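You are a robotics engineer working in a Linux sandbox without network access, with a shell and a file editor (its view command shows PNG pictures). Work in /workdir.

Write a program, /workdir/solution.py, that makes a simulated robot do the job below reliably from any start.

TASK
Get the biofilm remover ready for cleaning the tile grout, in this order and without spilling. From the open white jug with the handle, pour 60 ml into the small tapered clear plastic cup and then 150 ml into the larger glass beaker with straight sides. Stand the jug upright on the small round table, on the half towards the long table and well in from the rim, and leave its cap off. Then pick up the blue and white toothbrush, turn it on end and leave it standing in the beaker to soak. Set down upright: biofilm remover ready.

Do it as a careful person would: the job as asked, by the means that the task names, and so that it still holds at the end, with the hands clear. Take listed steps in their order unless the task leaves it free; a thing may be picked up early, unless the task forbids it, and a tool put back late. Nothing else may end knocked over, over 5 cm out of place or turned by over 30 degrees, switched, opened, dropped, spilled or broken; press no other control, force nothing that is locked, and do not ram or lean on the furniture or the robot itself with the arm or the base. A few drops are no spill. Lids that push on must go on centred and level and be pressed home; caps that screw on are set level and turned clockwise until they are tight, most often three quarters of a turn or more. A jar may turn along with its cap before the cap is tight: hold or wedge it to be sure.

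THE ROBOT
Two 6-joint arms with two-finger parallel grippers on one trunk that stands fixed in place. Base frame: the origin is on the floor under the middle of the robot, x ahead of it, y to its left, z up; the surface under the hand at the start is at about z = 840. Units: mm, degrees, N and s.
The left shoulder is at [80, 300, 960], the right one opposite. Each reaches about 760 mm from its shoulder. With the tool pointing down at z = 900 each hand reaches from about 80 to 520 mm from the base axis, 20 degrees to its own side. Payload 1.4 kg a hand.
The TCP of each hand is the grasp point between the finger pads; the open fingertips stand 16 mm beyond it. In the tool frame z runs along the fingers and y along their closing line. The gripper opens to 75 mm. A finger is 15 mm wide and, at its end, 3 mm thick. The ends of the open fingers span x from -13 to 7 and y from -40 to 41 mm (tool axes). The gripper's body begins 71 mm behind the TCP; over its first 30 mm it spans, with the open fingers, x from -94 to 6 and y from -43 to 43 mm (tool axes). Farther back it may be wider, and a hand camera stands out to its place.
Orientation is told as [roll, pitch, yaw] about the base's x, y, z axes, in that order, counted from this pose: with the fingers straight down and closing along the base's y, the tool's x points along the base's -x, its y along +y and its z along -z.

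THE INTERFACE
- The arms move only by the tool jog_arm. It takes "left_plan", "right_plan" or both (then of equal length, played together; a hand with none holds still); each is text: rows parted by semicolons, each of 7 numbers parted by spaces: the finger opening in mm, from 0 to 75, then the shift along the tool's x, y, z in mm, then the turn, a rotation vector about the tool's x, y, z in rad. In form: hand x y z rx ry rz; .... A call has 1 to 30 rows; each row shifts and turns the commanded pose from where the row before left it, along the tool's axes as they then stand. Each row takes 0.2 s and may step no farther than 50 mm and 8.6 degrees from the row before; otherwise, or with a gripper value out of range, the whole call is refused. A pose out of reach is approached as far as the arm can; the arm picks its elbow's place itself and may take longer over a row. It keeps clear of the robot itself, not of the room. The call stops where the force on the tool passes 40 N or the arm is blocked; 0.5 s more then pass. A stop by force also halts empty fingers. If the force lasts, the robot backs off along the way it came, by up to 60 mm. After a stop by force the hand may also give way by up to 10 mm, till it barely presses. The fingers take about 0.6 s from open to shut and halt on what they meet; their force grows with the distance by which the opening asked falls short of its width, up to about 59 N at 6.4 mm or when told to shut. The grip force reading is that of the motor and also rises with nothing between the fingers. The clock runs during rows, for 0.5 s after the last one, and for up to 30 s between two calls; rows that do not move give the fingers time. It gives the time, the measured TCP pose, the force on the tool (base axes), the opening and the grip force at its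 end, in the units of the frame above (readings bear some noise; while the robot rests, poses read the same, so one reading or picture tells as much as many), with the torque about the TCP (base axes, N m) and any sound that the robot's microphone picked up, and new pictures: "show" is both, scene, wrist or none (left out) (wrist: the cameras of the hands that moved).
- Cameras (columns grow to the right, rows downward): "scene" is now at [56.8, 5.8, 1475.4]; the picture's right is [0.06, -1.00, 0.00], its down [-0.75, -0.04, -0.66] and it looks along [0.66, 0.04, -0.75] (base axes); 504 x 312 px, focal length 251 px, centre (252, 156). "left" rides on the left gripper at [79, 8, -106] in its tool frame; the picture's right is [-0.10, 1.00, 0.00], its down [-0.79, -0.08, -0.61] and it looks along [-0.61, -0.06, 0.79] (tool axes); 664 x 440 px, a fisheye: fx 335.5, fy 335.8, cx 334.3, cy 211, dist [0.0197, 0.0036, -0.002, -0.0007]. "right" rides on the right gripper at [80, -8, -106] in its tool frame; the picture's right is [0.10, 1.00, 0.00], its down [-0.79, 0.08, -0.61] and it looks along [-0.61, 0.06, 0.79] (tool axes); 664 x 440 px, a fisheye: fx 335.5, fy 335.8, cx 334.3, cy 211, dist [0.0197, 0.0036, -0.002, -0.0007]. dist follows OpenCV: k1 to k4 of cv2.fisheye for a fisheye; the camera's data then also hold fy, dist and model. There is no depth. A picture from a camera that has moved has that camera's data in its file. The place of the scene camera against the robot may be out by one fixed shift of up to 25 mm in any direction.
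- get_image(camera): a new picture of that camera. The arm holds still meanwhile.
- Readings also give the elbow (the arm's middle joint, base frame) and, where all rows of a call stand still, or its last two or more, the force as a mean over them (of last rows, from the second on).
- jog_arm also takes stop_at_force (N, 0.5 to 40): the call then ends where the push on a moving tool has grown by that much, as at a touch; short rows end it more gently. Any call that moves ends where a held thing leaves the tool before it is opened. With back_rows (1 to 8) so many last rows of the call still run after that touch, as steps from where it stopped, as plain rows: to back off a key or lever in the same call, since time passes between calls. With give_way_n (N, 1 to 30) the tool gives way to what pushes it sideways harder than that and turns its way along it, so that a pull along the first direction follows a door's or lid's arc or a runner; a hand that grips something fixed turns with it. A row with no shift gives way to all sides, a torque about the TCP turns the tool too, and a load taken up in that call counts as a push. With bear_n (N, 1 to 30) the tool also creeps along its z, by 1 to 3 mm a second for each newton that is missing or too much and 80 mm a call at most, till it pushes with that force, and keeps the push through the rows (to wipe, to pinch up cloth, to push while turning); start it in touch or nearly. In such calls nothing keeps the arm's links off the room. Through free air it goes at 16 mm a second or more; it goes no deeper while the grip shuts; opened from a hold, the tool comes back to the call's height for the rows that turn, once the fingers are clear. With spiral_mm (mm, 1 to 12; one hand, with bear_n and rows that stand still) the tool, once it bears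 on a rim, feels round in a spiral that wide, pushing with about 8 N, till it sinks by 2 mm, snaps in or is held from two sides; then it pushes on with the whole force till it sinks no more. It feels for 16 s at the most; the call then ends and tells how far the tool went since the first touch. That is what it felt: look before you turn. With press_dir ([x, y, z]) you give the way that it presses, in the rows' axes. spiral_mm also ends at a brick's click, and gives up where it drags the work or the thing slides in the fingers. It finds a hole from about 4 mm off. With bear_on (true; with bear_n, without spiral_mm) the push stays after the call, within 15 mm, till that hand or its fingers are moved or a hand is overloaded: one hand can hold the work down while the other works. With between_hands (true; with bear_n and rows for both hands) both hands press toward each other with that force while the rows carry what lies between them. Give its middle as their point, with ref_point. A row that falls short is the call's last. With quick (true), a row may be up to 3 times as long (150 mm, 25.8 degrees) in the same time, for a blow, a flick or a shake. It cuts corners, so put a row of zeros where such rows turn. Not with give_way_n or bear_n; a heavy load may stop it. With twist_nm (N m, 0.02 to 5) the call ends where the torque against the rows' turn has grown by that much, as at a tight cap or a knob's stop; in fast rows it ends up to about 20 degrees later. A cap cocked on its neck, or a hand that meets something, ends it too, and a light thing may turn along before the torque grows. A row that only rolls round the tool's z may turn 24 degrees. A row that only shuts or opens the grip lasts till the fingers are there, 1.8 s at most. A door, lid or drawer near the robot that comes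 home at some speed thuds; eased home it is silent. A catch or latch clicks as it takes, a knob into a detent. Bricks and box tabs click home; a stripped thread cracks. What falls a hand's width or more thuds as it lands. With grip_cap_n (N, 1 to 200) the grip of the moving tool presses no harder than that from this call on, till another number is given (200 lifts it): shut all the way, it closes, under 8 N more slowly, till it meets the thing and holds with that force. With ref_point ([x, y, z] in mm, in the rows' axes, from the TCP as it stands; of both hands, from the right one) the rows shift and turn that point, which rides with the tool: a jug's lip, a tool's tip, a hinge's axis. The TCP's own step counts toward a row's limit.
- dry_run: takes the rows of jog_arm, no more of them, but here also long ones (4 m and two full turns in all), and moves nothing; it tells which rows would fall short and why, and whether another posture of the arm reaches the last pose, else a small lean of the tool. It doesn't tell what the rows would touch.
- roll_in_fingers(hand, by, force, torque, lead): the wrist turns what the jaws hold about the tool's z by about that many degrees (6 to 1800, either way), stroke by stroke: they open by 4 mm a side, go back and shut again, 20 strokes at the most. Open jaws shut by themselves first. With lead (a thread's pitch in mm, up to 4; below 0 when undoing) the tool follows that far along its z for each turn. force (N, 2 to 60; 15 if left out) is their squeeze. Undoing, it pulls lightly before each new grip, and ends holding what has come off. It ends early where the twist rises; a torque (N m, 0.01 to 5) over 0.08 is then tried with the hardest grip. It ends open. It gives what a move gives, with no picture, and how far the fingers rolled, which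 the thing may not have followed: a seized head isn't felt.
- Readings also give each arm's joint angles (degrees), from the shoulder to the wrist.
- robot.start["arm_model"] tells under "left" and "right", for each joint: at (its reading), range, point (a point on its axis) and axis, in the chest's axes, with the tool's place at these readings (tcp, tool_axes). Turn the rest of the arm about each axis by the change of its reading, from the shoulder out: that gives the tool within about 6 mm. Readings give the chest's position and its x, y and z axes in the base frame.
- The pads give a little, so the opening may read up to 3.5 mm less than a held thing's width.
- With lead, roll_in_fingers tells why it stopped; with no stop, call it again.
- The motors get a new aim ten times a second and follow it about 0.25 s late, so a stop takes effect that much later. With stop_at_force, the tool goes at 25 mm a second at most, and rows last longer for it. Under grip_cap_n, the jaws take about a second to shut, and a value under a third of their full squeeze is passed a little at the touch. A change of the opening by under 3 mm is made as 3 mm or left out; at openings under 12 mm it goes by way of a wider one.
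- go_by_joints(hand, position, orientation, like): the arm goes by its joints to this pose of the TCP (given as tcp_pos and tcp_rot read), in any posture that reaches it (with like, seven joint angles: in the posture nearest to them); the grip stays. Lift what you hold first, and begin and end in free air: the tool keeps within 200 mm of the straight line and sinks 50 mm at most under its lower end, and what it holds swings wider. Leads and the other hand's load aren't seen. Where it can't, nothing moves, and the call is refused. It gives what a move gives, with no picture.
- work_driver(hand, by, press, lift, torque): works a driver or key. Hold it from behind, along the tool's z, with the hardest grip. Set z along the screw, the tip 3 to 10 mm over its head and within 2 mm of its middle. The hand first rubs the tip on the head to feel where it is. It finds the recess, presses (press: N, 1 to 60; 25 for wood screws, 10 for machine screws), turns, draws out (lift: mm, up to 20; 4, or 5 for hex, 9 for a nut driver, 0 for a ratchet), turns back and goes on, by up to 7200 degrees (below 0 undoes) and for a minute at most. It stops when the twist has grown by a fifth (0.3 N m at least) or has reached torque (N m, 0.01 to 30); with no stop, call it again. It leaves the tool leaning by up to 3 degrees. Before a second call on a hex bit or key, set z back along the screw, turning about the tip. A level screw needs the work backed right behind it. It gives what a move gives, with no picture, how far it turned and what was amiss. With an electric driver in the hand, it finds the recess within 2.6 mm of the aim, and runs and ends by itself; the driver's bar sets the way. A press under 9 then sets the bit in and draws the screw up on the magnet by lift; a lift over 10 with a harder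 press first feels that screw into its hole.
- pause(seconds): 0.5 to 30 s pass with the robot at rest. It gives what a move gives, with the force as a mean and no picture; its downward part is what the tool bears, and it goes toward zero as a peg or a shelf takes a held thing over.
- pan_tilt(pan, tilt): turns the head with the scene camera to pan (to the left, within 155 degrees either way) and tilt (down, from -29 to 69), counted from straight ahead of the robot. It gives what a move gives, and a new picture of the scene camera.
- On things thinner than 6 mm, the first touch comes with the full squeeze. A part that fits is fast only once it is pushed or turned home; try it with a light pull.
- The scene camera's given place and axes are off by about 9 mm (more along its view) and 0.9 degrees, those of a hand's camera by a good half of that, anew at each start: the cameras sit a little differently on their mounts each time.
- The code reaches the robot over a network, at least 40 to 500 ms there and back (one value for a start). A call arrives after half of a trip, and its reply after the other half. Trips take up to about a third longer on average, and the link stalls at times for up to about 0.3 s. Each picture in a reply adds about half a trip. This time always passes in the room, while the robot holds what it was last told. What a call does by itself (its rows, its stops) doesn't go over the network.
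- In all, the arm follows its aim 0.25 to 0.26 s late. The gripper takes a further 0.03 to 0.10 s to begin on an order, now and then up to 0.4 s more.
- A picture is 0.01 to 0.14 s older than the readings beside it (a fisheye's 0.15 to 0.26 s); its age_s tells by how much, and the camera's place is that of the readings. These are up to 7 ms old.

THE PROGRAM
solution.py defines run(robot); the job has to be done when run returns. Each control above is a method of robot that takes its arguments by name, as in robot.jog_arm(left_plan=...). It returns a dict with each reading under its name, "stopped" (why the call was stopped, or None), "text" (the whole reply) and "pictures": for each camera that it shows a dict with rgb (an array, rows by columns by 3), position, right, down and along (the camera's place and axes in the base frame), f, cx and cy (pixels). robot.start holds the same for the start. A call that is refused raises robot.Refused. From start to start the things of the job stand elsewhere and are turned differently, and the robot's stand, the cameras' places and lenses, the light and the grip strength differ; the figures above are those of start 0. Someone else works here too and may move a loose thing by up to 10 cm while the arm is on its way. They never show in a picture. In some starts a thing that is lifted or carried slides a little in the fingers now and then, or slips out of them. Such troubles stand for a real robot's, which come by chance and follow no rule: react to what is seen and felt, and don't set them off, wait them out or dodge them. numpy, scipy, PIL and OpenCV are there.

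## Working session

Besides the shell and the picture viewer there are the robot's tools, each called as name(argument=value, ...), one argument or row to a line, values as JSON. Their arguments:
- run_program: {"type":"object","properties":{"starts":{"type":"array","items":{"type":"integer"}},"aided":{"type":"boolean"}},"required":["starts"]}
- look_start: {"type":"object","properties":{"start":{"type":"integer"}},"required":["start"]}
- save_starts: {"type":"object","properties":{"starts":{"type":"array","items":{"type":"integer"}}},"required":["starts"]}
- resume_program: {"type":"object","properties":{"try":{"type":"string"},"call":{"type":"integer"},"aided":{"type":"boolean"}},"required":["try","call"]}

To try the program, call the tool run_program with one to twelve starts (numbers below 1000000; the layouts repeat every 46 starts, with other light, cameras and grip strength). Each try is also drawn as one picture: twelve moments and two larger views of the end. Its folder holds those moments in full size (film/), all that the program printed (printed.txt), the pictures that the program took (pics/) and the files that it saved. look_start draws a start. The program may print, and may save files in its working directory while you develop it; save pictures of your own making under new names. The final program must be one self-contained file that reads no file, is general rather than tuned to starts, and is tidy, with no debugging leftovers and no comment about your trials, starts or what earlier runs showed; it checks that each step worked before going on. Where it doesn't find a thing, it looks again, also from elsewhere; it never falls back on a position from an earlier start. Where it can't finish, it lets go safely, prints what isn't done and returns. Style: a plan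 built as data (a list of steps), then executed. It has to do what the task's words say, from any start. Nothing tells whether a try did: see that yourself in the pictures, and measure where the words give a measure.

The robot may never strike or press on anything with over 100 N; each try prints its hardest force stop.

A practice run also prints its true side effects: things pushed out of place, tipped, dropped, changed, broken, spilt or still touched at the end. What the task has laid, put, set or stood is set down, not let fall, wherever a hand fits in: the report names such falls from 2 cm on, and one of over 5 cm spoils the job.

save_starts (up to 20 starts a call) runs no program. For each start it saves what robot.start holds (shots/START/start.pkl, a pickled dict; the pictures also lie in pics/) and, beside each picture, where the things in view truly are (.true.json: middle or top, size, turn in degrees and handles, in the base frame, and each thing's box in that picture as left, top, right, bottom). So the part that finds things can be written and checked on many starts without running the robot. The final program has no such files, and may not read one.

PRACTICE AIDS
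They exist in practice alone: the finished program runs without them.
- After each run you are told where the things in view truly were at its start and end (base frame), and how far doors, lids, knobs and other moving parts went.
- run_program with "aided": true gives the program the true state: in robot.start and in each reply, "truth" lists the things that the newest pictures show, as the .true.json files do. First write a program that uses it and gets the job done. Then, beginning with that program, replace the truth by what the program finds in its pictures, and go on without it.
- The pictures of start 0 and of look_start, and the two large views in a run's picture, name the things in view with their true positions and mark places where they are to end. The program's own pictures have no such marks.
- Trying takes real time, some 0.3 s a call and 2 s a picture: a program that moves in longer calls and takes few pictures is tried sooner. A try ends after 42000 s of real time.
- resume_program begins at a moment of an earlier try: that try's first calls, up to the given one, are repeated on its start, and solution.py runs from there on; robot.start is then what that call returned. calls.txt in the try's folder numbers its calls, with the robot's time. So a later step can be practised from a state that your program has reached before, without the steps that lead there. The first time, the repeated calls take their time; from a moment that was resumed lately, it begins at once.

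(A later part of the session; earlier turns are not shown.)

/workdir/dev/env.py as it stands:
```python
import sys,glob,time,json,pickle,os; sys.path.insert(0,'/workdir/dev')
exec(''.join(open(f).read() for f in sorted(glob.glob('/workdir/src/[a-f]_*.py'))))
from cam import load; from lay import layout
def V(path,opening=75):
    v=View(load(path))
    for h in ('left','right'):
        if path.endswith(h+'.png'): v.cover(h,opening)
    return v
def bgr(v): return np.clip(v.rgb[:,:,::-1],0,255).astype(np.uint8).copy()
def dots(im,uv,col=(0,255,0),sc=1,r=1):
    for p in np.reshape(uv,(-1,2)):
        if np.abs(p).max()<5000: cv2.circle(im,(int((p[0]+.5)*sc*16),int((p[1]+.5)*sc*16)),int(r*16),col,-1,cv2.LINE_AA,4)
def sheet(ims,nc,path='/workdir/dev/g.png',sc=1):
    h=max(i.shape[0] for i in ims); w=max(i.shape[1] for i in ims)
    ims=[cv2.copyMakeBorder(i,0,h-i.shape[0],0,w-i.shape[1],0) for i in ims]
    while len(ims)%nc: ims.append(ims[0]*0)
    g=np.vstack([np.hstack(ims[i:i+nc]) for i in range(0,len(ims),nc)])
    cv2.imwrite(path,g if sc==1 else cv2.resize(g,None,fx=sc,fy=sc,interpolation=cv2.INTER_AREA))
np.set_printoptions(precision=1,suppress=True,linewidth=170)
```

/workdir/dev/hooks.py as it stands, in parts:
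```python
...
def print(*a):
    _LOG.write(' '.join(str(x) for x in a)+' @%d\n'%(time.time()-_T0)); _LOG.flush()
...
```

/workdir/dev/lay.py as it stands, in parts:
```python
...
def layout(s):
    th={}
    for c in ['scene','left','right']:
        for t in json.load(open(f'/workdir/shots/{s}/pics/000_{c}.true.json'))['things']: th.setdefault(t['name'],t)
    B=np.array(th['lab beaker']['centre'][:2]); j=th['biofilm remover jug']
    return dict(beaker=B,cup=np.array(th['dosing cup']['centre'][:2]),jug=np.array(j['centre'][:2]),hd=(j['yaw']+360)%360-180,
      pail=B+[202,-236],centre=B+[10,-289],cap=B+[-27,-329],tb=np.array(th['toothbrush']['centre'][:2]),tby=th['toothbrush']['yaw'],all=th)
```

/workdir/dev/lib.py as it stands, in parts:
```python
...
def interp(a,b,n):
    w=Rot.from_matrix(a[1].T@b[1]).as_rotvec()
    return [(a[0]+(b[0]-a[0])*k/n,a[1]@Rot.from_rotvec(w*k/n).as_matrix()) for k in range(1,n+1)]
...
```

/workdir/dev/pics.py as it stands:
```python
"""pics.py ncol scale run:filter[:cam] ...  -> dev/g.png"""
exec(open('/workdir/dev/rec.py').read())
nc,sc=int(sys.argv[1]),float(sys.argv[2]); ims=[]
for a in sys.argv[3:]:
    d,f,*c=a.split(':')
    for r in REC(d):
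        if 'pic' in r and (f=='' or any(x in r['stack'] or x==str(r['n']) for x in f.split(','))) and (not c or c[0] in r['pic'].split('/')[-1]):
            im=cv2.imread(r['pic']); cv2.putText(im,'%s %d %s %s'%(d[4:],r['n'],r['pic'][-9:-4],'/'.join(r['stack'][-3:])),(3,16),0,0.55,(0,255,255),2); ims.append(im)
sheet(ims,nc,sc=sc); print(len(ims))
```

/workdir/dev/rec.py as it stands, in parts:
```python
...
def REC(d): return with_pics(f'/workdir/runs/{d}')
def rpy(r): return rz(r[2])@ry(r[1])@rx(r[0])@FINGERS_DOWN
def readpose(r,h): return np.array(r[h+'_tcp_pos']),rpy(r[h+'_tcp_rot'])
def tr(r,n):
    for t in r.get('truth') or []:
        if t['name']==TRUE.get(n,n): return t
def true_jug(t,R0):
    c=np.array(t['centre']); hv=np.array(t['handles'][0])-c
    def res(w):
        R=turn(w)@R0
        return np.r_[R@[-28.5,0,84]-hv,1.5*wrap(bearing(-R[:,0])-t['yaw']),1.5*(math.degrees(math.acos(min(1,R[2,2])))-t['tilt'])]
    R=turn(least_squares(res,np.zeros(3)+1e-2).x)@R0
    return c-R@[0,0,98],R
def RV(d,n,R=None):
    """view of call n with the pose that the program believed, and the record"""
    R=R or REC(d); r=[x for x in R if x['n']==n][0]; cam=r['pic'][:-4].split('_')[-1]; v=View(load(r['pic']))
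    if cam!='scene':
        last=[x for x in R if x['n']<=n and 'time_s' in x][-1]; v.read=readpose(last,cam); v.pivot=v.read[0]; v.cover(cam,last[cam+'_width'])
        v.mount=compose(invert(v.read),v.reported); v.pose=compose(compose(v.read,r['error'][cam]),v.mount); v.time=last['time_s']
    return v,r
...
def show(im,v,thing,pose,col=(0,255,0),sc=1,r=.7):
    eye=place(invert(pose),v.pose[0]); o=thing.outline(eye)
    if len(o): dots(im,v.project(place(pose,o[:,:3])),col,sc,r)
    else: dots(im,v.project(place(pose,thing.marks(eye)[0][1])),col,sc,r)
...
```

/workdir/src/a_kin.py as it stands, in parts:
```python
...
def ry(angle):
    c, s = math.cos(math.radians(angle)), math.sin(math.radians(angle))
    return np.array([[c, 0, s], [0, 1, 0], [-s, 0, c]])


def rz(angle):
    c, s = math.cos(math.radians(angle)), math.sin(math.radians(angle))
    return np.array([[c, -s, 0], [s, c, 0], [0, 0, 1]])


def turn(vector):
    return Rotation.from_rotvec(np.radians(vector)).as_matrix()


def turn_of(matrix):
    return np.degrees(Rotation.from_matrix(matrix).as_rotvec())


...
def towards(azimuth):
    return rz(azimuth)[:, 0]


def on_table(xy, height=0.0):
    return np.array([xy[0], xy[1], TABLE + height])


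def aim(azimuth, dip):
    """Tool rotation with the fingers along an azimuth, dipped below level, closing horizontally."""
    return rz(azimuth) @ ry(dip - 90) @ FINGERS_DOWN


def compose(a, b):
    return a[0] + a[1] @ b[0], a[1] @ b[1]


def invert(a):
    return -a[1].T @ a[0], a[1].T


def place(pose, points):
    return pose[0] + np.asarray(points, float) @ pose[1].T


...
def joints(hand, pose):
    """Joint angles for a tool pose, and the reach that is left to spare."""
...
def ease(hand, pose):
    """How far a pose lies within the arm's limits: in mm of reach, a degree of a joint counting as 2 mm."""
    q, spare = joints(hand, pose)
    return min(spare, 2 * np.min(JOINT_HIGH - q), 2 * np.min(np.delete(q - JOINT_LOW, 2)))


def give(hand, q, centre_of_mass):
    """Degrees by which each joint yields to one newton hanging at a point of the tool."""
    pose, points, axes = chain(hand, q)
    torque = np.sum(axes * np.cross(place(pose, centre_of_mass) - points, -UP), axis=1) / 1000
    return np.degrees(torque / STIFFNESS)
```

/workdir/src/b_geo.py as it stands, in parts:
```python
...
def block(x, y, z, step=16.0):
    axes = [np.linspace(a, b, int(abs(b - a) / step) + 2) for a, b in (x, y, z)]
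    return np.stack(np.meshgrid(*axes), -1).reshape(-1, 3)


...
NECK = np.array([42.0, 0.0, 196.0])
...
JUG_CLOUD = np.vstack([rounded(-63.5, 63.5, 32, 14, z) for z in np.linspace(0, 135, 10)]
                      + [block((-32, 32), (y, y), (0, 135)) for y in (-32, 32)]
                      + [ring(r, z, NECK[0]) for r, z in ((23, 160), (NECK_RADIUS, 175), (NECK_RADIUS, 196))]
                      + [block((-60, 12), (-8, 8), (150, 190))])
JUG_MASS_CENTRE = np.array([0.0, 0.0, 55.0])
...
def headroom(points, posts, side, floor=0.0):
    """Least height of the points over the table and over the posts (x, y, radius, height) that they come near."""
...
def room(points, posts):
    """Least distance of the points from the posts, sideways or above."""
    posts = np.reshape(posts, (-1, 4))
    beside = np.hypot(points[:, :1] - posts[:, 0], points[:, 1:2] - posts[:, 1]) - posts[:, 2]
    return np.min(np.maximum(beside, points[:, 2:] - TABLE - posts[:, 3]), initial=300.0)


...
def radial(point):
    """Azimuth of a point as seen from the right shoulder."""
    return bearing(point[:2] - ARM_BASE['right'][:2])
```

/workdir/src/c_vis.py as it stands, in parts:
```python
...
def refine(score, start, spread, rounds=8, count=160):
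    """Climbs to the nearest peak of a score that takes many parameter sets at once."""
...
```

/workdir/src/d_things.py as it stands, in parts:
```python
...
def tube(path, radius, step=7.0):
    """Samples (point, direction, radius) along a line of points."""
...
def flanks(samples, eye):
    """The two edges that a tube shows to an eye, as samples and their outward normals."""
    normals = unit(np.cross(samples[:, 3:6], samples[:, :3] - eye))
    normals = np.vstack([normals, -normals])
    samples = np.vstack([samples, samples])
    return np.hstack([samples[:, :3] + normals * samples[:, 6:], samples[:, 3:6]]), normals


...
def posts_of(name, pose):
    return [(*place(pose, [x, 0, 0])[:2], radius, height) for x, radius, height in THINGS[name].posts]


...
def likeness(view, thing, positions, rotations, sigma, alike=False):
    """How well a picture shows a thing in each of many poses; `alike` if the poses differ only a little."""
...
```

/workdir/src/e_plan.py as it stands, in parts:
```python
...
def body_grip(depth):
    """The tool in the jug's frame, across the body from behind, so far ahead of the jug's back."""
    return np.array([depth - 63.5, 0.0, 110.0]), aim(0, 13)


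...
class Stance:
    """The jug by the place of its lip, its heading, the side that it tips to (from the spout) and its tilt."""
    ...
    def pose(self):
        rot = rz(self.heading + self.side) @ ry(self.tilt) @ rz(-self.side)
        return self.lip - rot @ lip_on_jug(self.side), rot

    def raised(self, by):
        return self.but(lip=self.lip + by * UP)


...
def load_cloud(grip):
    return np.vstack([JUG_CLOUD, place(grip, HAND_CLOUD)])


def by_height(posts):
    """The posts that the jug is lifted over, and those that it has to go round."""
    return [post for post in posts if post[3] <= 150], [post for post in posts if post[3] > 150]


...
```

```bash
cd /workdir; for d in runs/020*; do echo $d; grep '^##' $d/log.txt | cut -c1-140; done; python3 - <<'EOF'
exec(open('/workdir/dev/rec.py').read())
# jug weight per start from sag: report mean q4 friction-free residual
for s in (0,1,2,5,8,10,12,13,14,15):
    R=REC('024_start%d'%s); W=[]
    for r in R:
        if r['call']=='go_by_joints' and r.get('grip') is not None and 'time_s' in r and r['args']['hand']=='right':
            q=joints('right',readpose(r,'right'))[0]; c=joints('right',(np.array(r['args']['position']),rpy(r['args']['orientation'])))[0]
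            if not r.get('tag'):
                g=give('right',q,place(invert(r['grip']),JUG_MASS_CENTRE)); W.append((q-c)[1:4]/g[1:4])
        if r.get('tag'): break
    print(s,np.round(np.array(W),1).tolist(),[r['right_force'][2] for r in R if r['call']=='go_by_joints' and 'time_s' in r][:5])
EOF
```

```text
runs/020_start12
## plan (125.0, 125, 68, -90) @25
## lip err [-1.8 13.7 -7.1] tilt 43 @33
## lip err [4.3 1.2 1.8] tilt 59 @56
## lip err [-0.2  1.9  7.8] tilt 62 @62
## th 65.0 motion 121 17 [167 190] @172
## th 66.5 motion 11274 71 [166 194] @308
## lip err [-3.4  4.  -0.3] tilt 67 @317
runs/020_start19
## plan (np.float64(164.71338568650103), np.float64(139.11209104149657), -16, -80) @29
## lip err [8.7 6.7 0.4] tilt 43 @39
## lip err [3.8 3.5 1.9] tilt 59 @80
## lip err [  1.4   2.1 -27.2] tilt 61 @167
## th 65.0 motion 235 34 [137 149] @409
## lip err [1.3 0.7 1.7] tilt 65 @420
runs/020_start20
## plan (np.float64(148.0327291833472), np.float64(137.41336554218802), -28, -80) @29
## lip err [ 42.5  26.6 -35.4] tilt 54 @80
## lip err [ 14.9  19.1 -27.3] tilt 66 @179
## lip err [ 3.1  2.3 29.3] tilt 70 @267
## th 65.0 motion 455 103 [166  90] @648
## lip err [-0.6  0.5 -0.7] tilt 72 @665
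0 [[13.0, 10.6, 8.2], [12.2, 9.7, 9.7], [11.3, 7.6, 8.6], [11.3, 7.2, 8.9], [6.3, 11.0, 8.2], [6.5, 11.5, 8.7], [5.9, 13.2, 9.2]] [-10.9, -11.9, -9.3, -8.9, -9.3]
1 [[11.0, 10.2, 7.8], [6.0, 6.3, 7.9], [12.6, 7.2, 8.4], [6.0, 10.5, 8.0], [6.2, 10.9, 8.2], [6.2, 10.6, 8.3], [6.6, 10.9, 9.1]] [-11.5, -5.5, -11.6, -7.7, -8.0]
2 [[0.2, 0.1, 2.3], [11.9, 12.1, 7.0], [9.6, 8.7, 7.2], [5.9, 12.5, 8.1], [6.2, 11.0, 8.0], [7.3, 4.9, 8.7]] [0.4, -12.6, -10.3, -13.2, -15.5]
5 [[-1.4, 1.3, -0.3], [11.6, 10.3, 8.0], [6.3, 7.1, 9.1], [7.0, 11.5, 9.2], [6.1, 11.0, 8.3], [6.1, 11.6, 8.6], [6.1, 12.7, 9.0]] [1.1, -12.6, -7.0, -8.1, -8.3]
8 [[12.5, 11.7, 6.1], [10.3, 8.4, 6.6], [5.5, 9.5, 6.5], [6.1, 12.4, 5.9], [6.7, 11.6, 6.5]] [-13.9, -11.1, -11.8, -12.8, -13.7]
10 [[12.1, 10.4, 7.0], [11.6, 10.2, 7.2], [11.3, 6.5, 8.3], [11.2, 7.3, 8.7], [11.8, 11.3, 8.5], [5.8, 10.5, 8.7]] [-12.9, -12.1, -8.7, -7.8, -12.4]
12 [[10.9, 10.6, 7.1], [6.0, 7.1, 8.3], [7.1, 11.7, 9.0], [6.1, 10.7, 8.2], [6.2, 11.4, 8.2], [6.1, 11.4, 9.0], [6.2, 11.5, 11.3]] [-12.8, -5.8, -6.1, -9.8, -8.2]
13 [[12.7, 9.9, 7.6], [11.7, 9.6, 7.7], [5.9, 9.4, 7.9], [6.6, 11.9, 7.9], [5.8, 12.6, 7.7]] [-11.7, -12.1, -8.0, -8.5, -7.8]
14 [[11.6, 13.9, 6.6], [11.6, 11.4, 7.7], [10.9, 6.1, 8.6], [6.0, 6.8, 8.8], [6.4, 11.8, 8.5], [6.3, 10.7, 8.4], [6.8, 11.2, 9.0]] [-13.0, -14.1, -9.9, -4.2, -7.2]
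15 [[11.7, 12.2, 7.9], [10.8, 10.8, 9.1], [11.1, 6.0, 9.0], [6.0, 11.7, 7.9], [6.5, 11.6, 8.7], [6.3, 11.6, 8.4]] [-12.8, -11.5, -5.5, -9.3, -11.6]
```

```bash
cd /workdir; cat > dev/plan5.py <<'EOF'
exec(open('/workdir/dev/env.py').read())
# interior voxels of the jug
g=block((-62,62),(-30.5,30.5),(2,196),2.0)
dx=np.maximum(np.abs(g[:,0])-49.5,0); dy=np.maximum(np.abs(g[:,1])-18,0)
body=(np.hypot(dx,dy)<12.5)
t=np.clip((g[:,2]-135)/(170-135),0,1)
sh=(np.hypot(np.maximum(np.abs(g[:,0]-42*t)-49.5*(1-t),0),np.maximum(np.abs(g[:,1])-18*(1-t),0))<12.5+3.5*t)
V_=g[sh]; dv=np.prod([124/63,61/31,194/98])/1000
def vol(side,tilt,head=0):
    R=ry(tilt)@rz(-side); lip=NECK+16*towards(side); return np.sum(((V_-lip)@R.T)[:,2]<head)*dv
print('total',len(V_)*dv)
v0=vol(90,76.5,2); print('v0',v0,[vol(90,t,2) for t in(72,74,76,78,80,82,84,86)])
for side in (110,100,90,80,70,60,50,40,30,20,0):
    ts=np.arange(40,95,.25); v=np.array([vol(side,t,2) for t in ts]); f=lambda x: np.interp(-x,-v,ts)
    t=f(v0-60)+2; print(side,'onset %.1f'%f(v0),'-60: %.1f'%f(v0-60),'-210: %.1f'%f(v0-210),'foot below lip %.0f'%(-place(Stance([0,0,0],0,side,f(v0)).pose(),JUG_CLOUD)[:,2].min()))
EOF
python3 dev/plan5.py
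```

```text
total 1108.2481580822805
v0 809.7032108843537 [np.float64(927.0695030774214), np.float64(883.4289925494006), np.float64(823.6111318432135), np.float64(751.6410910268869), np.float64(670.1793158406219), np.float64(590.3352756721736), np.float64(511.319270489148), np.float64(433.27697311305474)]
110 onset 82.8 -60: 84.6 -210: 88.4 foot below lip 69
100 onset 79.7 -60: 81.3 -210: 85.1 foot below lip 65
90 onset 76.5 -60: 78.0 -210: 81.8 foot below lip 60
80 onset 72.9 -60: 74.7 -210: 78.5 foot below lip 72
70 onset 69.1 -60: 71.1 -210: 75.3 foot below lip 85
60 onset 65.3 -60: 67.6 -210: 72.3 foot below lip 96
50 onset 62.0 -60: 64.4 -210: 69.5 foot below lip 105
40 onset 59.2 -60: 61.8 -210: 67.2 foot below lip 112
30 onset 57.0 -60: 59.7 -210: 65.4 foot below lip 117
20 onset 55.5 -60: 58.2 -210: 64.1 foot below lip 119
0 onset 54.2 -60: 57.0 -210: 63.0 foot below lip 118
```

```bash
cd /workdir; cat > dev/plan6.py <<'EOF'
exec(open('/workdir/dev/env.py').read())
def onset(side): return float(np.interp(abs(side),[0,20,40,60,80,100],[54.2,55.5,59.2,65.3,72.9,79.7]))
def best(L,grip,cup,sides):
    P={'beaker':(on_table(L['beaker']),rz(0)),'cup':(on_table(cup),rz(0)),'pail':(on_table(L['pail']),rz(0)),'cap':(on_table(L['cap']),rz(0)),'brush':(on_table(L['tb']),rz(L['tby']))}
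    posts=[p for n,q in P.items() for p in posts_of(n,q)]; low,tall=by_height(posts); cloud=load_cloud(grip); ves=posts_of('cup',P['cup'])[0]; out=[]
    for side in sides:
        for hd in radial(on_table(cup))+np.arange(-64,65,4):
            S=[]
            for t in (onset(side)-7,onset(side)+1,onset(side)+7):
                s=Stance(on_table(cup,68+26),hd,side,t); s=s.raised(max(0,12-headroom(place(s.pose(),cloud),low,9,2.0))); S.append(s)
            sp=min(ease('right',compose(s.pose(),grip)) for s in S); fr=min(room(place(s.pose(),cloud),tall) for s in S)
            if sp>6 and fr>9: out.append((S[1].lip[2]-840,side,hd,sp,fr))
    return min(out) if out else (999,0,0,0,0)
for s in range(46):
    L=layout(s); row=[]
    for d in (48,32,16): row.append('%3.0f s%3d h%3.0f e%2.0f f%2.0f'%best(L,body_grip(d),L['cup'],range(30,101,10)))
    print(s,L['cup']-L['beaker'],' | '.join(row),flush=True)
EOF
python3 dev/plan6.py
```

```text
0 [ 84. -48.] 107 s 60 h 12 e15 f33 | 105 s 70 h  4 e41 f31 |  95 s 80 h -0 e62 f17
1 [ 60. -62.]  94 s 90 h -5 e72 f26 |  94 s 90 h-17 e39 f56 |  94 s 90 h-17 e36 f56
2 [127. -54.] 999 s  0 h  0 e 0 f 0 | 999 s  0 h  0 e 0 f 0 | 999 s  0 h  0 e 0 f 0
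3 [ 52. -72.]  94 s 90 h-11 e50 f50 |  94 s 90 h-23 e25 f73 |  94 s 90 h-27 e18 f79
4 [  77. -128.]  94 s 90 h-26 e43 f29 |  94 s 90 h-26 e40 f29 |  94 s 90 h-26 e37 f29
5 [ 78. -74.]  97 s 70 h  6 e61 f25 |  94 s 90 h -6 e71 f11 |  94 s 90 h-14 e47 f30
6 [129. -45.] 999 s  0 h  0 e 0 f 0 | 999 s  0 h  0 e 0 f 0 | 999 s  0 h  0 e 0 f 0
7 [ 63. -95.]  94 s 90 h-15 e52 f42 |  94 s 90 h-19 e39 f48 |  94 s 90 h-27 e16 f59
8 [152. -49.] 999 s  0 h  0 e 0 f 0 | 999 s  0 h  0 e 0 f 0 | 999 s  0 h  0 e 0 f 0
9 [127. -41.] 999 s  0 h  0 e 0 f 0 | 999 s  0 h  0 e 0 f 0 | 999 s  0 h  0 e 0 f 0
10 [   8. -116.]  94 s 90 h-25 e11 f96 |  94 s 90 h-25 e 8 f96 |  94 s 90 h-21 e14 f94
11 [  82. -104.]  94 s 90 h-14 e33 f20 |  94 s 90 h-14 e45 f20 |  94 s 90 h-18 e44 f26
12 [  83. -118.]  94 s 90 h-22 e42 f25 |  94 s 90 h-22 e39 f25 |  94 s 90 h-22 e36 f25
13 [103. -42.] 114 s 70 h  4 e 7 f14 | 111 s 70 h  4 e17 f14 | 106 s 70 h  4 e27 f14
14 [104. -76.] 125 s 80 h-11 e23 f15 | 105 s 70 h -3 e14 f17 |  99 s 70 h -3 e23 f17
15 [ 95. -65.] 107 s 60 h 14 e13 f11 |  98 s 70 h  2 e32 f19 |  97 s 70 h  2 e43 f19
16 [ 71. -81.]  94 s 90 h -8 e62 f22 |  94 s 90 h-12 e61 f31 |  94 s 90 h-20 e45 f47
17 [ 81. -98.]  94 s 90 h-12 e63 f18 |  94 s 90 h-16 e50 f25 |  94 s 90 h-16 e47 f25
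18 [  90. -125.]  94 s 90 h-22 e42 f17 |  94 s 90 h-22 e39 f17 |  94 s 90 h-22 e37 f17
19 [112. -96.] 999 s  0 h  0 e 0 f 0 | 999 s  0 h  0 e 0 f 0 | 142 s 90 h-24 e 8 f 9
20 [109. -84.] 103 s 70 h -4 e 9 f11 |  98 s 70 h -4 e17 f11 |  97 s 70 h -4 e24 f11
21 [ 71. -92.]  94 s 90 h-11 e62 f27 |  94 s 90 h-15 e49 f35 |  94 s 90 h-19 e36 f42
22 [  82. -108.]  94 s 90 h-15 e66 f19 |  94 s 90 h-19 e59 f25 |  94 s 90 h-19 e56 f25
23 [ 96. -57.] 107 s 60 h 11 e 8 f22 |  98 s 70 h  7 e49 f 9 |  97 s 70 h  7 e58 f 9
24 [ 78. -93.]  94 s 90 h-11 e63 f21 |  94 s 90 h-11 e60 f21 |  94 s 90 h-19 e37 f35
25 [ 47. -90.]  94 s 90 h-21 e23 f68 |  94 s 90 h-25 e11 f73 |  94 s 90 h-25 e 8 f73
26 [129. -16.] 999 s  0 h  0 e 0 f 0 | 999 s  0 h  0 e 0 f 0 | 999 s  0 h  0 e 0 f 0
27 [114. -77.] 999 s  0 h  0 e 0 f 0 | 999 s  0 h  0 e 0 f 0 | 999 s  0 h  0 e 0 f 0
28 [  85. -125.]  94 s 90 h-22 e42 f21 |  94 s 90 h-22 e39 f21 |  94 s 90 h-22 e36 f21
29 [ 67. -72.]  94 s 90 h -4 e53 f16 |  94 s 90 h-12 e48 f36 |  94 s 90 h-20 e35 f53
30 [136. -18.] 999 s  0 h  0 e 0 f 0 | 999 s  0 h  0 e 0 f 0 | 999 s  0 h  0 e 0 f 0
31 [ 30. -98.]  94 s 90 h-30 e11 f88 |  94 s 90 h-30 e 8 f88 |  94 s 90 h-26 e14 f85
32 [112. -82.] 147 s 90 h-23 e20 f14 | 124 s 80 h-15 e12 f15 | 122 s 80 h-15 e20 f15
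33 [137. -56.] 999 s  0 h  0 e 0 f 0 | 999 s  0 h  0 e 0 f 0 | 999 s  0 h  0 e 0 f 0
34 [137. -12.] 999 s  0 h  0 e 0 f 0 | 999 s  0 h  0 e 0 f 0 | 999 s  0 h  0 e 0 f 0
35 [ 74. -76.]  94 s 90 h -5 e64 f12 |  94 s 90 h -9 e51 f22 |  94 s 90 h-17 e29 f40
36 [118. -14.] 999 s  0 h  0 e 0 f 0 | 999 s  0 h  0 e 0 f 0 | 131 s 80 h -6 e 9 f11
37 [ 91. -85.] 118 s 80 h -6 e15 f15 |  97 s 70 h  2 e 8 f17 |  95 s 80 h -6 e38 f15
38 [ 51. -68.]  94 s 90 h-10 e60 f50 |  94 s 90 h-22 e37 f75 |  94 s 90 h-26 e24 f81
39 [135. -60.] 999 s  0 h  0 e 0 f 0 | 999 s  0 h  0 e 0 f 0 | 999 s  0 h  0 e 0 f 0
40 [ 65. -92.]  94 s 90 h-14 e43 f38 |  94 s 90 h-18 e31 f45 |  94 s 90 h-26 e 9 f57
41 [  33. -108.]  94 s 90 h-33 e15 f82 |  94 s 90 h-33 e12 f82 |  94 s 90 h-33 e 9 f82
42 [118. -78.] 147 s 90 h-23 e13 f10 | 147 s 90 h-23 e22 f10 | 123 s 80 h-15 e14 f10
43 [ 48. -80.]  94 s 90 h-17 e52 f64 |  94 s 90 h-25 e29 f77 |  94 s 90 h-33 e 8 f84
44 [119. -12.] 999 s  0 h  0 e 0 f 0 | 999 s  0 h  0 e 0 f 0 | 133 s 80 h -7 e 8 f12
45 [  68. -116.]  94 s 90 h-23 e34 f41 |  94 s 90 h-23 e31 f41 |  94 s 90 h-27 e19 f44
```

```bash
cd /workdir; python3 dev/pics.py 3 0.9 024_start2:79,85,105,118,104,117 024_start8:63,69,68
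```

```text
9
```

View /workdir/dev/g.png

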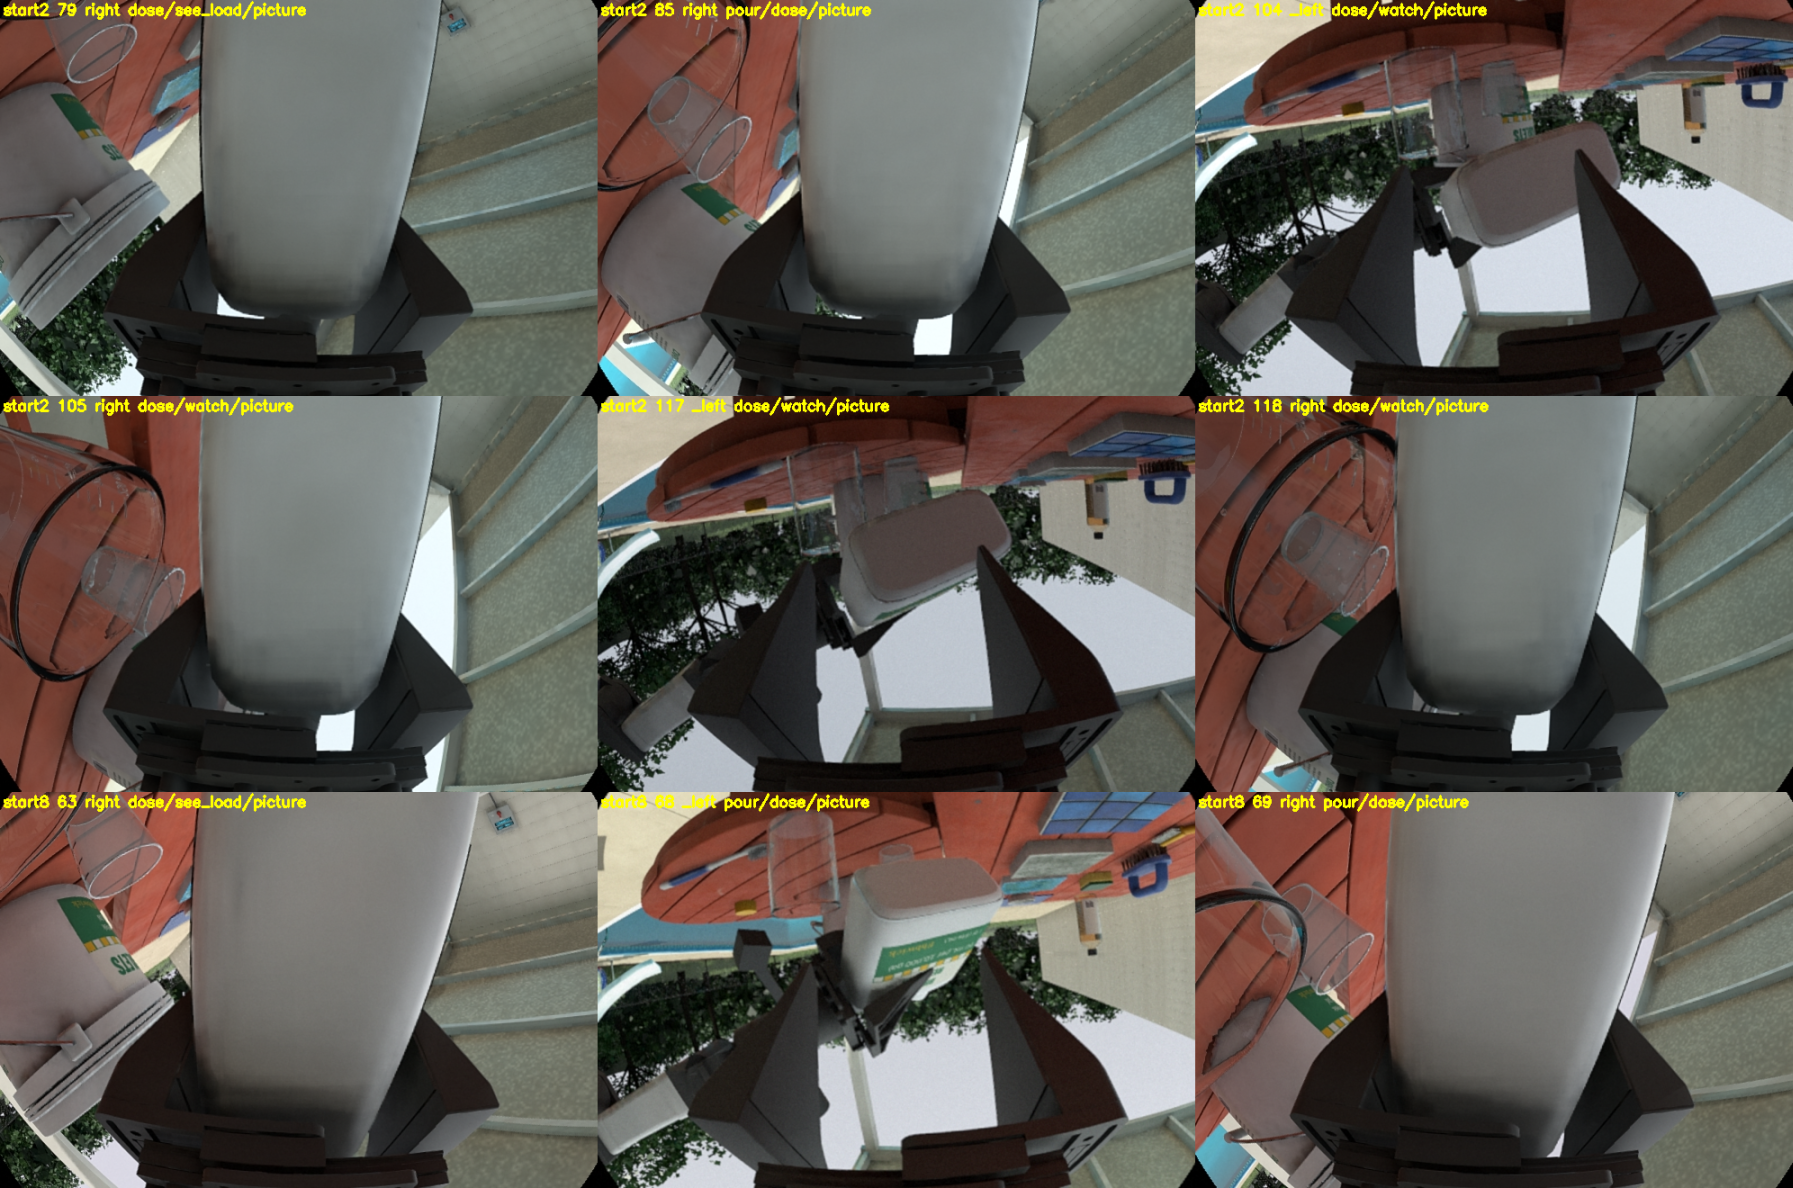

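```bash
cd /workdir; cat > dev/plan6.py <<'EOF'
exec(open('/workdir/dev/env.py').read())
def onset(side): return float(np.interp(abs(side),[0,20,40,60,80,100],[54.2,55.5,59.2,65.3,72.9,79.7]))
def proom(P,c):
    z=P[:,2]-840; r=np.interp(z,[0,140,150,186,187],[91,100,108,108,0]); return np.min(np.hypot(*(P[:,:2]-c).T)-r)
def best(L,grip,cup,sides):
    P={'beaker':(on_table(L['beaker']),rz(0)),'cup':(on_table(cup),rz(0)),'cap':(on_table(L['cap']),rz(0)),'brush':(on_table(L['tb']),rz(L['tby']))}
    low=[p for n,q in P.items() for p in posts_of(n,q)]; cloud=load_cloud(grip); out=[]
    for side in sides:
        for hd in radial(on_table(cup))+np.arange(-56,45,3):
            S=[]
            for t in (onset(side)-6,onset(side)+1,onset(side)+6):
                s=Stance(on_table(cup,68+26)-BACK*towards(hd),hd,side,t); s=s.raised(max(0,12-headroom(place(s.pose(),cloud),low,9,2.0))); S.append(s)
            sp=min(ease('right',compose(s.pose(),grip)) for s in S); fr=min(proom(place(s.pose(),cloud),L['pail']) for s in S)
            out.append((S[1].lip[2]-840+10*max(0,4-sp)+10*max(0,10-fr),side,hd,sp,fr))
    return min(out)
for s in (2,6,8,9,13,14,19,26,27,30,32,33,34,36,39,42,44):
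    L=layout(s); row=[]
    for d,z,dip,BACK in ((16,110,13,0),(16,122,0,0),(32,122,0,0),(16,122,0,6),(16,126,-5,0)): row.append('%3.0f s%3d h%3.0f e%3.0f f%2.0f'%best(L,(np.array([d-63.5,0,z]),aim(0,dip)),L['cup'],range(50,101,10)))
    print('%2d'%s,' | '.join(row),flush=True)
EOF
python3 dev/plan6.py
```

```text
 2 126 s 80 h-10 e 11 f10 | 103 s 70 h -1 e 36 f12 | 107 s 60 h  5 e  6 f20 |  99 s 70 h  2 e 51 f11 | 104 s 70 h -1 e 50 f12
 6 129 s 80 h-10 e  7 f10 | 107 s 60 h  5 e  9 f21 | 107 s 60 h  8 e  9 f14 | 104 s 70 h  2 e 46 f10 | 107 s 70 h -1 e 44 f12
 8 173 s 90 h-30 e  5 f 9 | 107 s 60 h -3 e 11 f19 | 107 s 60 h -3 e  5 f19 | 107 s 60 h -3 e 15 f24 | 107 s 60 h -9 e  5 f31
 9 426 s 80 h  1 e  3 f-19 | 150 s 80 h -8 e  7 f 8 | 221 s 80 h -8 e -2 f 7 | 125 s 80 h -8 e 11 f13 | 110 s 70 h  1 e 11 f10
13  99 s 70 h  9 e 45 f11 |  97 s 70 h  9 e 79 f11 | 104 s 70 h  6 e 60 f19 |  97 s 70 h  6 e 77 f25 |  97 s 70 h  9 e 90 f11
14  97 s 70 h  0 e 36 f22 |  95 s 80 h -6 e 92 f15 |  97 s 70 h  0 e 64 f22 |  94 s 90 h-15 e 68 f20 |  94 s 90 h-15 e 62 f14
19 121 s 80 h-11 e  8 f 9 |  97 s 70 h -8 e 14 f19 |  97 s 70 h -8 e  9 f19 |  95 s 80 h-11 e 55 f17 |  95 s 80 h-11 e 64 f11
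26 156 s 80 h -7 e  2 f12 | 107 s 60 h  8 e  6 f26 | 107 s 60 h 11 e  8 f17 | 107 s 60 h  8 e 11 f31 | 107 s 60 h  8 e 22 f26
27 160 s 90 h-21 e  3 f11 |  97 s 70 h -3 e 18 f19 |  98 s 70 h -3 e 11 f19 |  97 s 70 h -3 e 22 f25 |  97 s 70 h -3 e 33 f19
30 250 s 80 h -8 e -3 f 6 | 107 s 60 h 10 e 11 f11 | 110 s 60 h 10 e  4 f11 | 107 s 60 h  7 e  7 f25 | 107 s 60 h  4 e  7 f29
32  97 s 70 h -3 e 20 f19 |  97 s 70 h -6 e 49 f24 |  97 s 70 h -0 e 59 f13 |  95 s 80 h -6 e 92 f13 |  97 s 70 h -6 e 63 f24
33 227 s 80 h-10 e 10 f-0 | 107 s 60 h  2 e  4 f17 | 107 s 60 h  5 e  8 f10 | 106 s 70 h -4 e 31 f15 | 107 s 70 h -7 e 30 f16
34 281 s 80 h -4 e  5 f-5 | 107 s 60 h 11 e  8 f11 | 139 s 70 h  2 e 10 f 8 | 107 s 60 h 11 e 13 f16 | 107 s 60 h  8 e 13 f20
36 131 s 80 h -7 e  6 f23 | 107 s 60 h 11 e 16 f28 | 107 s 60 h 14 e 14 f19 | 107 s 60 h 11 e 21 f34 | 107 s 60 h 11 e 30 f28
39 195 s 80 h-14 e -1 f 8 | 103 s 70 h -5 e 30 f10 | 107 s 60 h  4 e 12 f11 | 103 s 70 h -5 e 34 f16 | 102 s 70 h -5 e 45 f10
42  99 s 70 h -3 e 12 f15 |  97 s 70 h -3 e 53 f15 |  98 s 70 h -3 e 43 f15 |  97 s 70 h -3 e 58 f20 |  97 s 70 h -3 e 66 f15
44 117 s 70 h  5 e  5 f14 | 107 s 60 h 11 e 22 f26 | 107 s 60 h 14 e 23 f16 | 107 s 60 h 11 e 27 f31 | 107 s 60 h 11 e 38 f26
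```

```bash
cd /workdir
cat > dev/held.py <<'EOF'
exec(open('/workdir/dev/rec.py').read())
class Back(Thing):
    round=False
    def outline(self, eye):
        arc = [(-49.5, 18, z) for z in (10,127)]
        parts=[]
        for b in (-1,1):
            e,n=flanks(tube([(-49.5,18*b,10),(-49.5,18*b,127)],14,4),eye); parts.append(e[n[:,1]*b>0])
        e,n=flanks(tube([(-49.5,-18,127),(-49.5,18,127)],14,2),eye); parts.append(e[n[:,2]>0])
        return np.vstack(parts)
BACK=Back()
def in_hand(view,jug,centre):
    spread=np.array([8,2.5,9,1.5,4,1.5])
    def poses(sets):
        t=turn(sets[:,3:]); return place(jug,centre+sets[:,:3]-t@centre),jug[1]@t
    def score(sets,sigma): return likeness(view,BACK,*poses(sets),sigma,True)-0.004*np.square(sets/spread).sum(1)
    sets=np.random.default_rng(0).standard_normal((1500,6))*spread; sets[0]=0
    found=[]
    for st in sets[np.argsort(-score(sets,4.5))[:3]]:
        st=refine(lambda s:score(s,3.2),st,spread/2.5,5,120)[0]
        found.append(refine(lambda s:score(s,1.0),st,spread/8,6,120))
    b,val=max(found,key=lambda f:f[1]); p,r=poses(b[None]); return (p[0],r[0]),val,b
if __name__=='__main__':
  ims=[]
  for s in (0,1,2,5,8,10,12,13,14,15):
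    d='024_start%d'%s; R=REC(d); L=[r for r in R if 'pic' in r and 'see_load' in r['stack']]
    for k,r in enumerate(L):
        v,_=RV(d,r['n'],R); v.open[:]=1; v.open[385:]=0; tool=compose(v.pose,invert(v.mount)); 
        if k==0 or r['grip'][0][2]==110: g=r['grip']; 
        t0=time.time(); j,val,b=in_hand(v,compose(tool,invert(g)),g[0]); dt=time.time()-t0
        g=compose(invert(j),tool); tj=true_jug(tr(r,'jug'),j[1])
        if k%3==0: print(s,r['n'],r.get('tag'),'%.2f'%val,'grip',g[0],turn_of(g[1]@aim(0,13).T),'est-true lip',place(j,NECK)-place(tj,NECK),'rot',turn_of(j[1]@tj[1].T),'%.2fs'%dt)
        if k in(0,8) and len(ims)<12: im=bgr(v); show(im,v,BACK,j,r=1.2); ims.append(im)
  sheet(ims,4,sc=.7)
EOF
python3 dev/held.py
```

```text
0 34 None 0.70 grip [-29.   -0.   96.1] [-0.   0.3 -0.7] est-true lip [ 8.1 10.9 12.9] rot [ 0.3 -0.1  0.4] 0.30s
0 42 None 0.80 grip [-29.5  -0.2  77. ] [ 0.1 -0.8 -0.3] est-true lip [10.8  9.9 36.2] rot [-0.2 -0.2 -0.2] 0.16s
0 48 None 0.77 grip [-30.1  -0.5  77.2] [-0.3  0.4  0.6] est-true lip [14.3 12.8 35. ] rot [-0.  -1.2 -1.3] 0.18s
0 56 ('cup', 54) 0.78 grip [-30.7  -0.8  76.7] [-0.1  0.6  0.5] est-true lip [17.3 29.9 20.4] rot [-1.  -1.9 -0.3] 0.27s
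0 102 None 0.74 grip [-30.6  -0.6  76.9] [-0.2  0.7  0.3] est-true lip [11.6 -2.1 38.6] rot [-0.4 -1.3 -1.9] 0.26s
0 108 None 0.78 grip [-30.   -1.2  77. ] [-0.2 -0.2  0.1] est-true lip [ 8.9 25.1 25.7] rot [ 0.1 -0.1 -1.1] 0.27s
1 46 None 0.77 grip [-15.1   2.5  89.6] [ 0.3 -0.5 -0.1] est-true lip [-3.5  1.5 24. ] rot [-0.3 -0.4  0.7] 0.27s
1 54 None 0.79 grip [-15.1   2.6  88.8] [ 0.3 -0.8  0.5] est-true lip [-2.   0.  32.8] rot [ 0.4 -1.   0.2] 0.26s
1 60 None 0.79 grip [-14.7   2.4  88.3] [ 0.1 -1.2 -0.4] est-true lip [-1.   0.7 31.1] rot [ 2.5 -0.4 -0.5] 0.26s
1 68 ('cup', 54) 0.79 grip [-15.4   2.2  88.7] [ 0.1 -1.6 -1.4] est-true lip [ 2.4  7.8 25.9] rot [ 2.2 -0.9 -1.4] 0.27s
1 114 None 0.80 grip [-14.8   3.1  89.5] [ 0.2 -1.1 -0.1] est-true lip [-2.6 -9.  31.7] rot [ 3.  -1.1 -0.3] 0.21s
1 120 None 0.81 grip [-14.7   2.5  88.3] [ 0.1 -1.8 -1.1] est-true lip [-2.3  7.9 30.1] rot [ 2.3  0.7 -0.5] 0.16s
2 46 None 0.68 grip [-15.6   0.  113.4] [-0.5 -0.4 -1.4] est-true lip [-1.3 -0.6  0.3] rot [ 0.1 -0.3  1.4] 0.17s
2 69 None 0.74 grip [-12.6   0.5  94.9] [-0.8 -1.6  1.5] est-true lip [ 0.5 -3.9 25.6] rot [-0.6 -1.1 -1.2] 0.23s
2 79 ('cup', 42) 0.68 grip [-13.    1.3 110.5] [ 0.5 -1.1  0.3] est-true lip [ 3.  -9.4 12.1] rot [-0.4 -0.5  0.6] 0.24s
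5 24 None 0.63 grip [-26.1  -4.3  93.9] [-1.   0.2  0.6] est-true lip [ 4.7  6.  18.7] rot [ 0.9 -0.1 -0.5] 0.23s
5 49 None 0.72 grip [-26.1  -3.8  88.3] [-0.4 -0.3  1.6] est-true lip [ 5.5  4.7 27. ] rot [ 0.6 -0.7 -1.8] 0.21s
5 55 None 0.68 grip [-26.5  -3.6  87.6] [-0.3 -0.9  2.6] est-true lip [12.5  7.9 23.4] rot [-0.1 -1.6 -3.6] 0.20s
5 63 ('cup', 54) 0.73 grip [-26.8  -3.8  87.6] [ 0.  -0.6  3. ] est-true lip [14.9 18.3 11.9] rot [-0.8 -2.7 -1.9] 0.17s
5 107 None 0.59 grip [-32.1  -2.8  81.3] [-1.4  0.1  1.5] est-true lip [17.1 -4.2 37. ] rot [ 1.1  1.9 -2.8] 0.16s
5 113 None 0.62 grip [-33.9  -3.5  76.5] [-2.  -1.9 -1. ] est-true lip [19.3 25.8 24.5] rot [ 0.9  3.3 -3.3] 0.26s
8 47 None 0.61 grip [ -0.8   2.1 119. ] [-2.7 -1.6  0.1] est-true lip [-22.2  -5.2  -6.2] rot [ 1.2 -0.9 -7.7] 0.27s
8 55 None 0.57 grip [ -3.7   3.7 121. ] [-2.8 -3.1 -0.4] est-true lip [-14.9  -1.6  -0.5] rot [ 2.1  1.6 -6.3] 0.26s
8 63 ('cup', 42) 0.63 grip [ -0.4   2.2 120.8] [-2.5 -2.1 -0.2] est-true lip [-23.4  18.1  19.3] rot [-1.1  1.5 -2.3] 0.26s
8 97 None 0.62 grip [ -0.4   1.2 116.1] [-2.6 -1.9 -0.5] est-true lip [-25.2   2.9  14.6] rot [-2.1 -2.3 -5.5] 0.26s
8 105 None 0.60 grip [ -1.   -0.2 118.9] [-0.9 -3.5 -1.5] est-true lip [-24.5  -5.5  11.3] rot [-1.  -3.3 -4.8] 0.26s
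8 113 ('beaker', 42) 0.67 grip [ -1.   -0.1 106.2] [-0.9 -3.4 -0.8] est-true lip [-25.3 -15.8  25.2] rot [ 0.4 -8.1 -6.6] 0.26s
10 32 None 0.71 grip [-14.3   1.7  96.4] [-0.2 -3.   0.1] est-true lip [ 3.8 -4.6 14.9] rot [ 1.4  2.1 -0.6] 0.26s
10 40 None 0.66 grip [-14.6   2.9  97. ] [-0.2 -2.8  0.9] est-true lip [ 1.5 -5.2 22.6] rot [ 1.   0.9 -1.1] 0.27s
10 46 None 0.72 grip [-11.8   1.4 101.1] [ 0.4 -0.7 -0.4] est-true lip [-5.6  3.  15.7] rot [-0.1 -1.2  0. ] 0.27s
10 92 None 0.72 grip [-11.5   0.9 100.3] [ 0.3 -1.  -1.3] est-true lip [-6.5  2.6 20.7] rot [-0.1 -1.7  0.6] 0.18s
10 100 None 0.71 grip [-11.9  -0.5  99.9] [ 0.5 -0.7 -2.6] est-true lip [-5.5 -3.5 21.7] rot [ 0.4 -2.1  1.4] 0.16s
10 106 None 0.73 grip [-11.5  -0.3  99.3] [ 0.6 -1.1 -1.8] est-true lip [-4.4  3.5 16.4] rot [ 0.4 -0.2  0.4] 0.25s
12 23 None 0.72 grip [-18.    2.2  93. ] [-0.6 -1.4 -0.3] est-true lip [ 2.1 -2.4 16. ] rot [-0.1  0.8  0.3] 0.26s
12 31 None 0.73 grip [-18.3   1.9  89.8] [-0.6 -1.9  0.2] est-true lip [ 3.9 -2.4 22.7] rot [ 0.2  0.7 -1. ] 0.25s
12 37 None 0.73 grip [-21.2   2.4  86.2] [-1.7 -4.5  0.5] est-true lip [13.8 -2.4 22.3] rot [ 1.9  1.8 -2.8] 0.16s
12 45 ('cup', 54) 0.73 grip [-17.5   1.2  88.9] [-0.8 -1.6  0.9] est-true lip [10.6 13.7 16.1] rot [-0.5 -1.9 -1.1] 0.15s
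12 95 None 0.73 grip [-21.8   3.   86.6] [-1.7 -4.3  0.9] est-true lip [ 10.8 -14.   21.5] rot [ 2.8  3.1 -2.1] 0.15s
12 101 None 0.68 grip [-21.8   2.7  85.6] [-1.7 -5.7  0.9] est-true lip [14.2  0.2 24.1] rot [ 1.   2.7 -3.4] 0.15s
12 109 ('beaker', 70) 0.72 grip [-21.6   2.5  81.4] [ -3.1 -10.3   0.8] est-true lip [17.9 22.9 18.5] rot [ 2.3 -0.3 -6.3] 0.15s
13 49 None 0.62 grip [-27.9  -2.9  85.3] [0.  0.3 0.8] est-true lip [-2.6 -0.3 26.2] rot [-0.3 -0.9 -1.2] 0.15s
13 57 None 0.62 grip [-33.3  -2.3  78. ] [-1.2 -4.7  0.5] est-true lip [ 6.1 -5.4 39. ] rot [ 0.9  1.7 -0.9] 0.23s
13 65 ('cup', 42) 0.72 grip [-28.5  -4.2  86.6] [ 0.1 -0.9  0.6] est-true lip [ 0.3  9.2 26.9] rot [-0.7 -3.5 -1.5] 0.25s
13 111 None 0.62 grip [-28.8  -2.9  84.8] [ 0.1 -0.5 -0.2] est-true lip [-5.4  0.7 40.3] rot [-0.5 -2.2 -0.7] 0.17s
13 119 None 0.71 grip [-28.8  -4.4  85. ] [ 0.4 -2.  -0.5] est-true lip [-8.3 13.7 32.3] rot [-1.4 -2.8 -0.7] 0.16s
13 127 ('beaker', 66) 0.76 grip [-29.   -2.9  86. ] [-0.   0.2 -0.6] est-true lip [-11.9  16.1  23.8] rot [ 0.1 -4.5  0.9] 0.15s
14 35 None 0.71 grip [-13.8  -4.1  97.7] [ 0.2 -0.2 -1.7] est-true lip [-8.7  4.6 15.9] rot [-0.2 -0.4  2.4] 0.16s
14 43 None 0.72 grip [-14.4  -5.4  98.7] [ 0.1 -0.6 -1.8] est-true lip [-8.7  5.7 23.8] rot [ 0.5 -1.1  2.3] 0.16s
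14 49 None 0.68 grip [-14.9  -4.3  96.8] [-0.  -0.4 -3.5] est-true lip [-4.3  9.1 20.9] rot [ 2.5 -0.3  3.5] 0.16s
14 57 ('cup', 54) 0.63 grip [-19.5  -2.8  94.7] [-0.  -0.8 -2.6] est-true lip [ 3.   8.3 17.3] rot [ 3.4  0.7 -0.1] 0.15s
14 103 None 0.64 grip [-18.5  -2.7  94.6] [-0.7 -3.6 -2.6] est-true lip [ 4.7 -1.9 23.4] rot [3.8 1.8 2.7] 0.15s
14 109 None 0.57 grip [-17.2  -3.6  96.4] [-1.2 -4.1 -1.6] est-true lip [ 0.5  8.5 27.2] rot [1.6 2.2 1. ] 0.15s
14 117 ('beaker', 66) 0.63 grip [-20.3  -1.9  92. ] [-1.6 -4.4  0. ] est-true lip [ 2.  16.1 24.5] rot [ 2.7  0.5 -3.6] 0.16s
15 38 None 0.73 grip [-25.5   5.5 101.2] [-0.6 -0.9 -0.6] est-true lip [ 1.3 -3.6 10.2] rot [-0.2  0.3  0.9] 0.15s
15 46 None 0.73 grip [-25.5   4.8 101.1] [-0.6 -0.8 -1.8] est-true lip [-3.7 -2.1 17.7] rot [ 0.4 -0.8  2.2] 0.16s
15 52 None 0.74 grip [-26.7   5.8 101. ] [-0.5 -0.6 -1. ] est-true lip [-2.2  3.9 16.2] rot [ 0.6 -0.   0.7] 0.16s
15 93 None 0.72 grip [-26.3   6.3 100.8] [-0.6 -1.2  1.1] est-true lip [-1.9 -4.  20.7] rot [ 0.5 -1.2 -1.5] 0.15s
15 101 None 0.67 grip [-33.8   3.   93. ] [-0.2 -2.   1.6] est-true lip [ 6.1 -7.  26. ] rot [ 0.5 -0.2 -2. ] 0.17s
15 109 ('beaker', 42) 0.61 grip [-31.3   6.9  92.3] [-2.  -5.6  0.1] est-true lip [ 9.2  0.  22. ] rot [ 1.6  2.9 -4.4] 0.15s
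```

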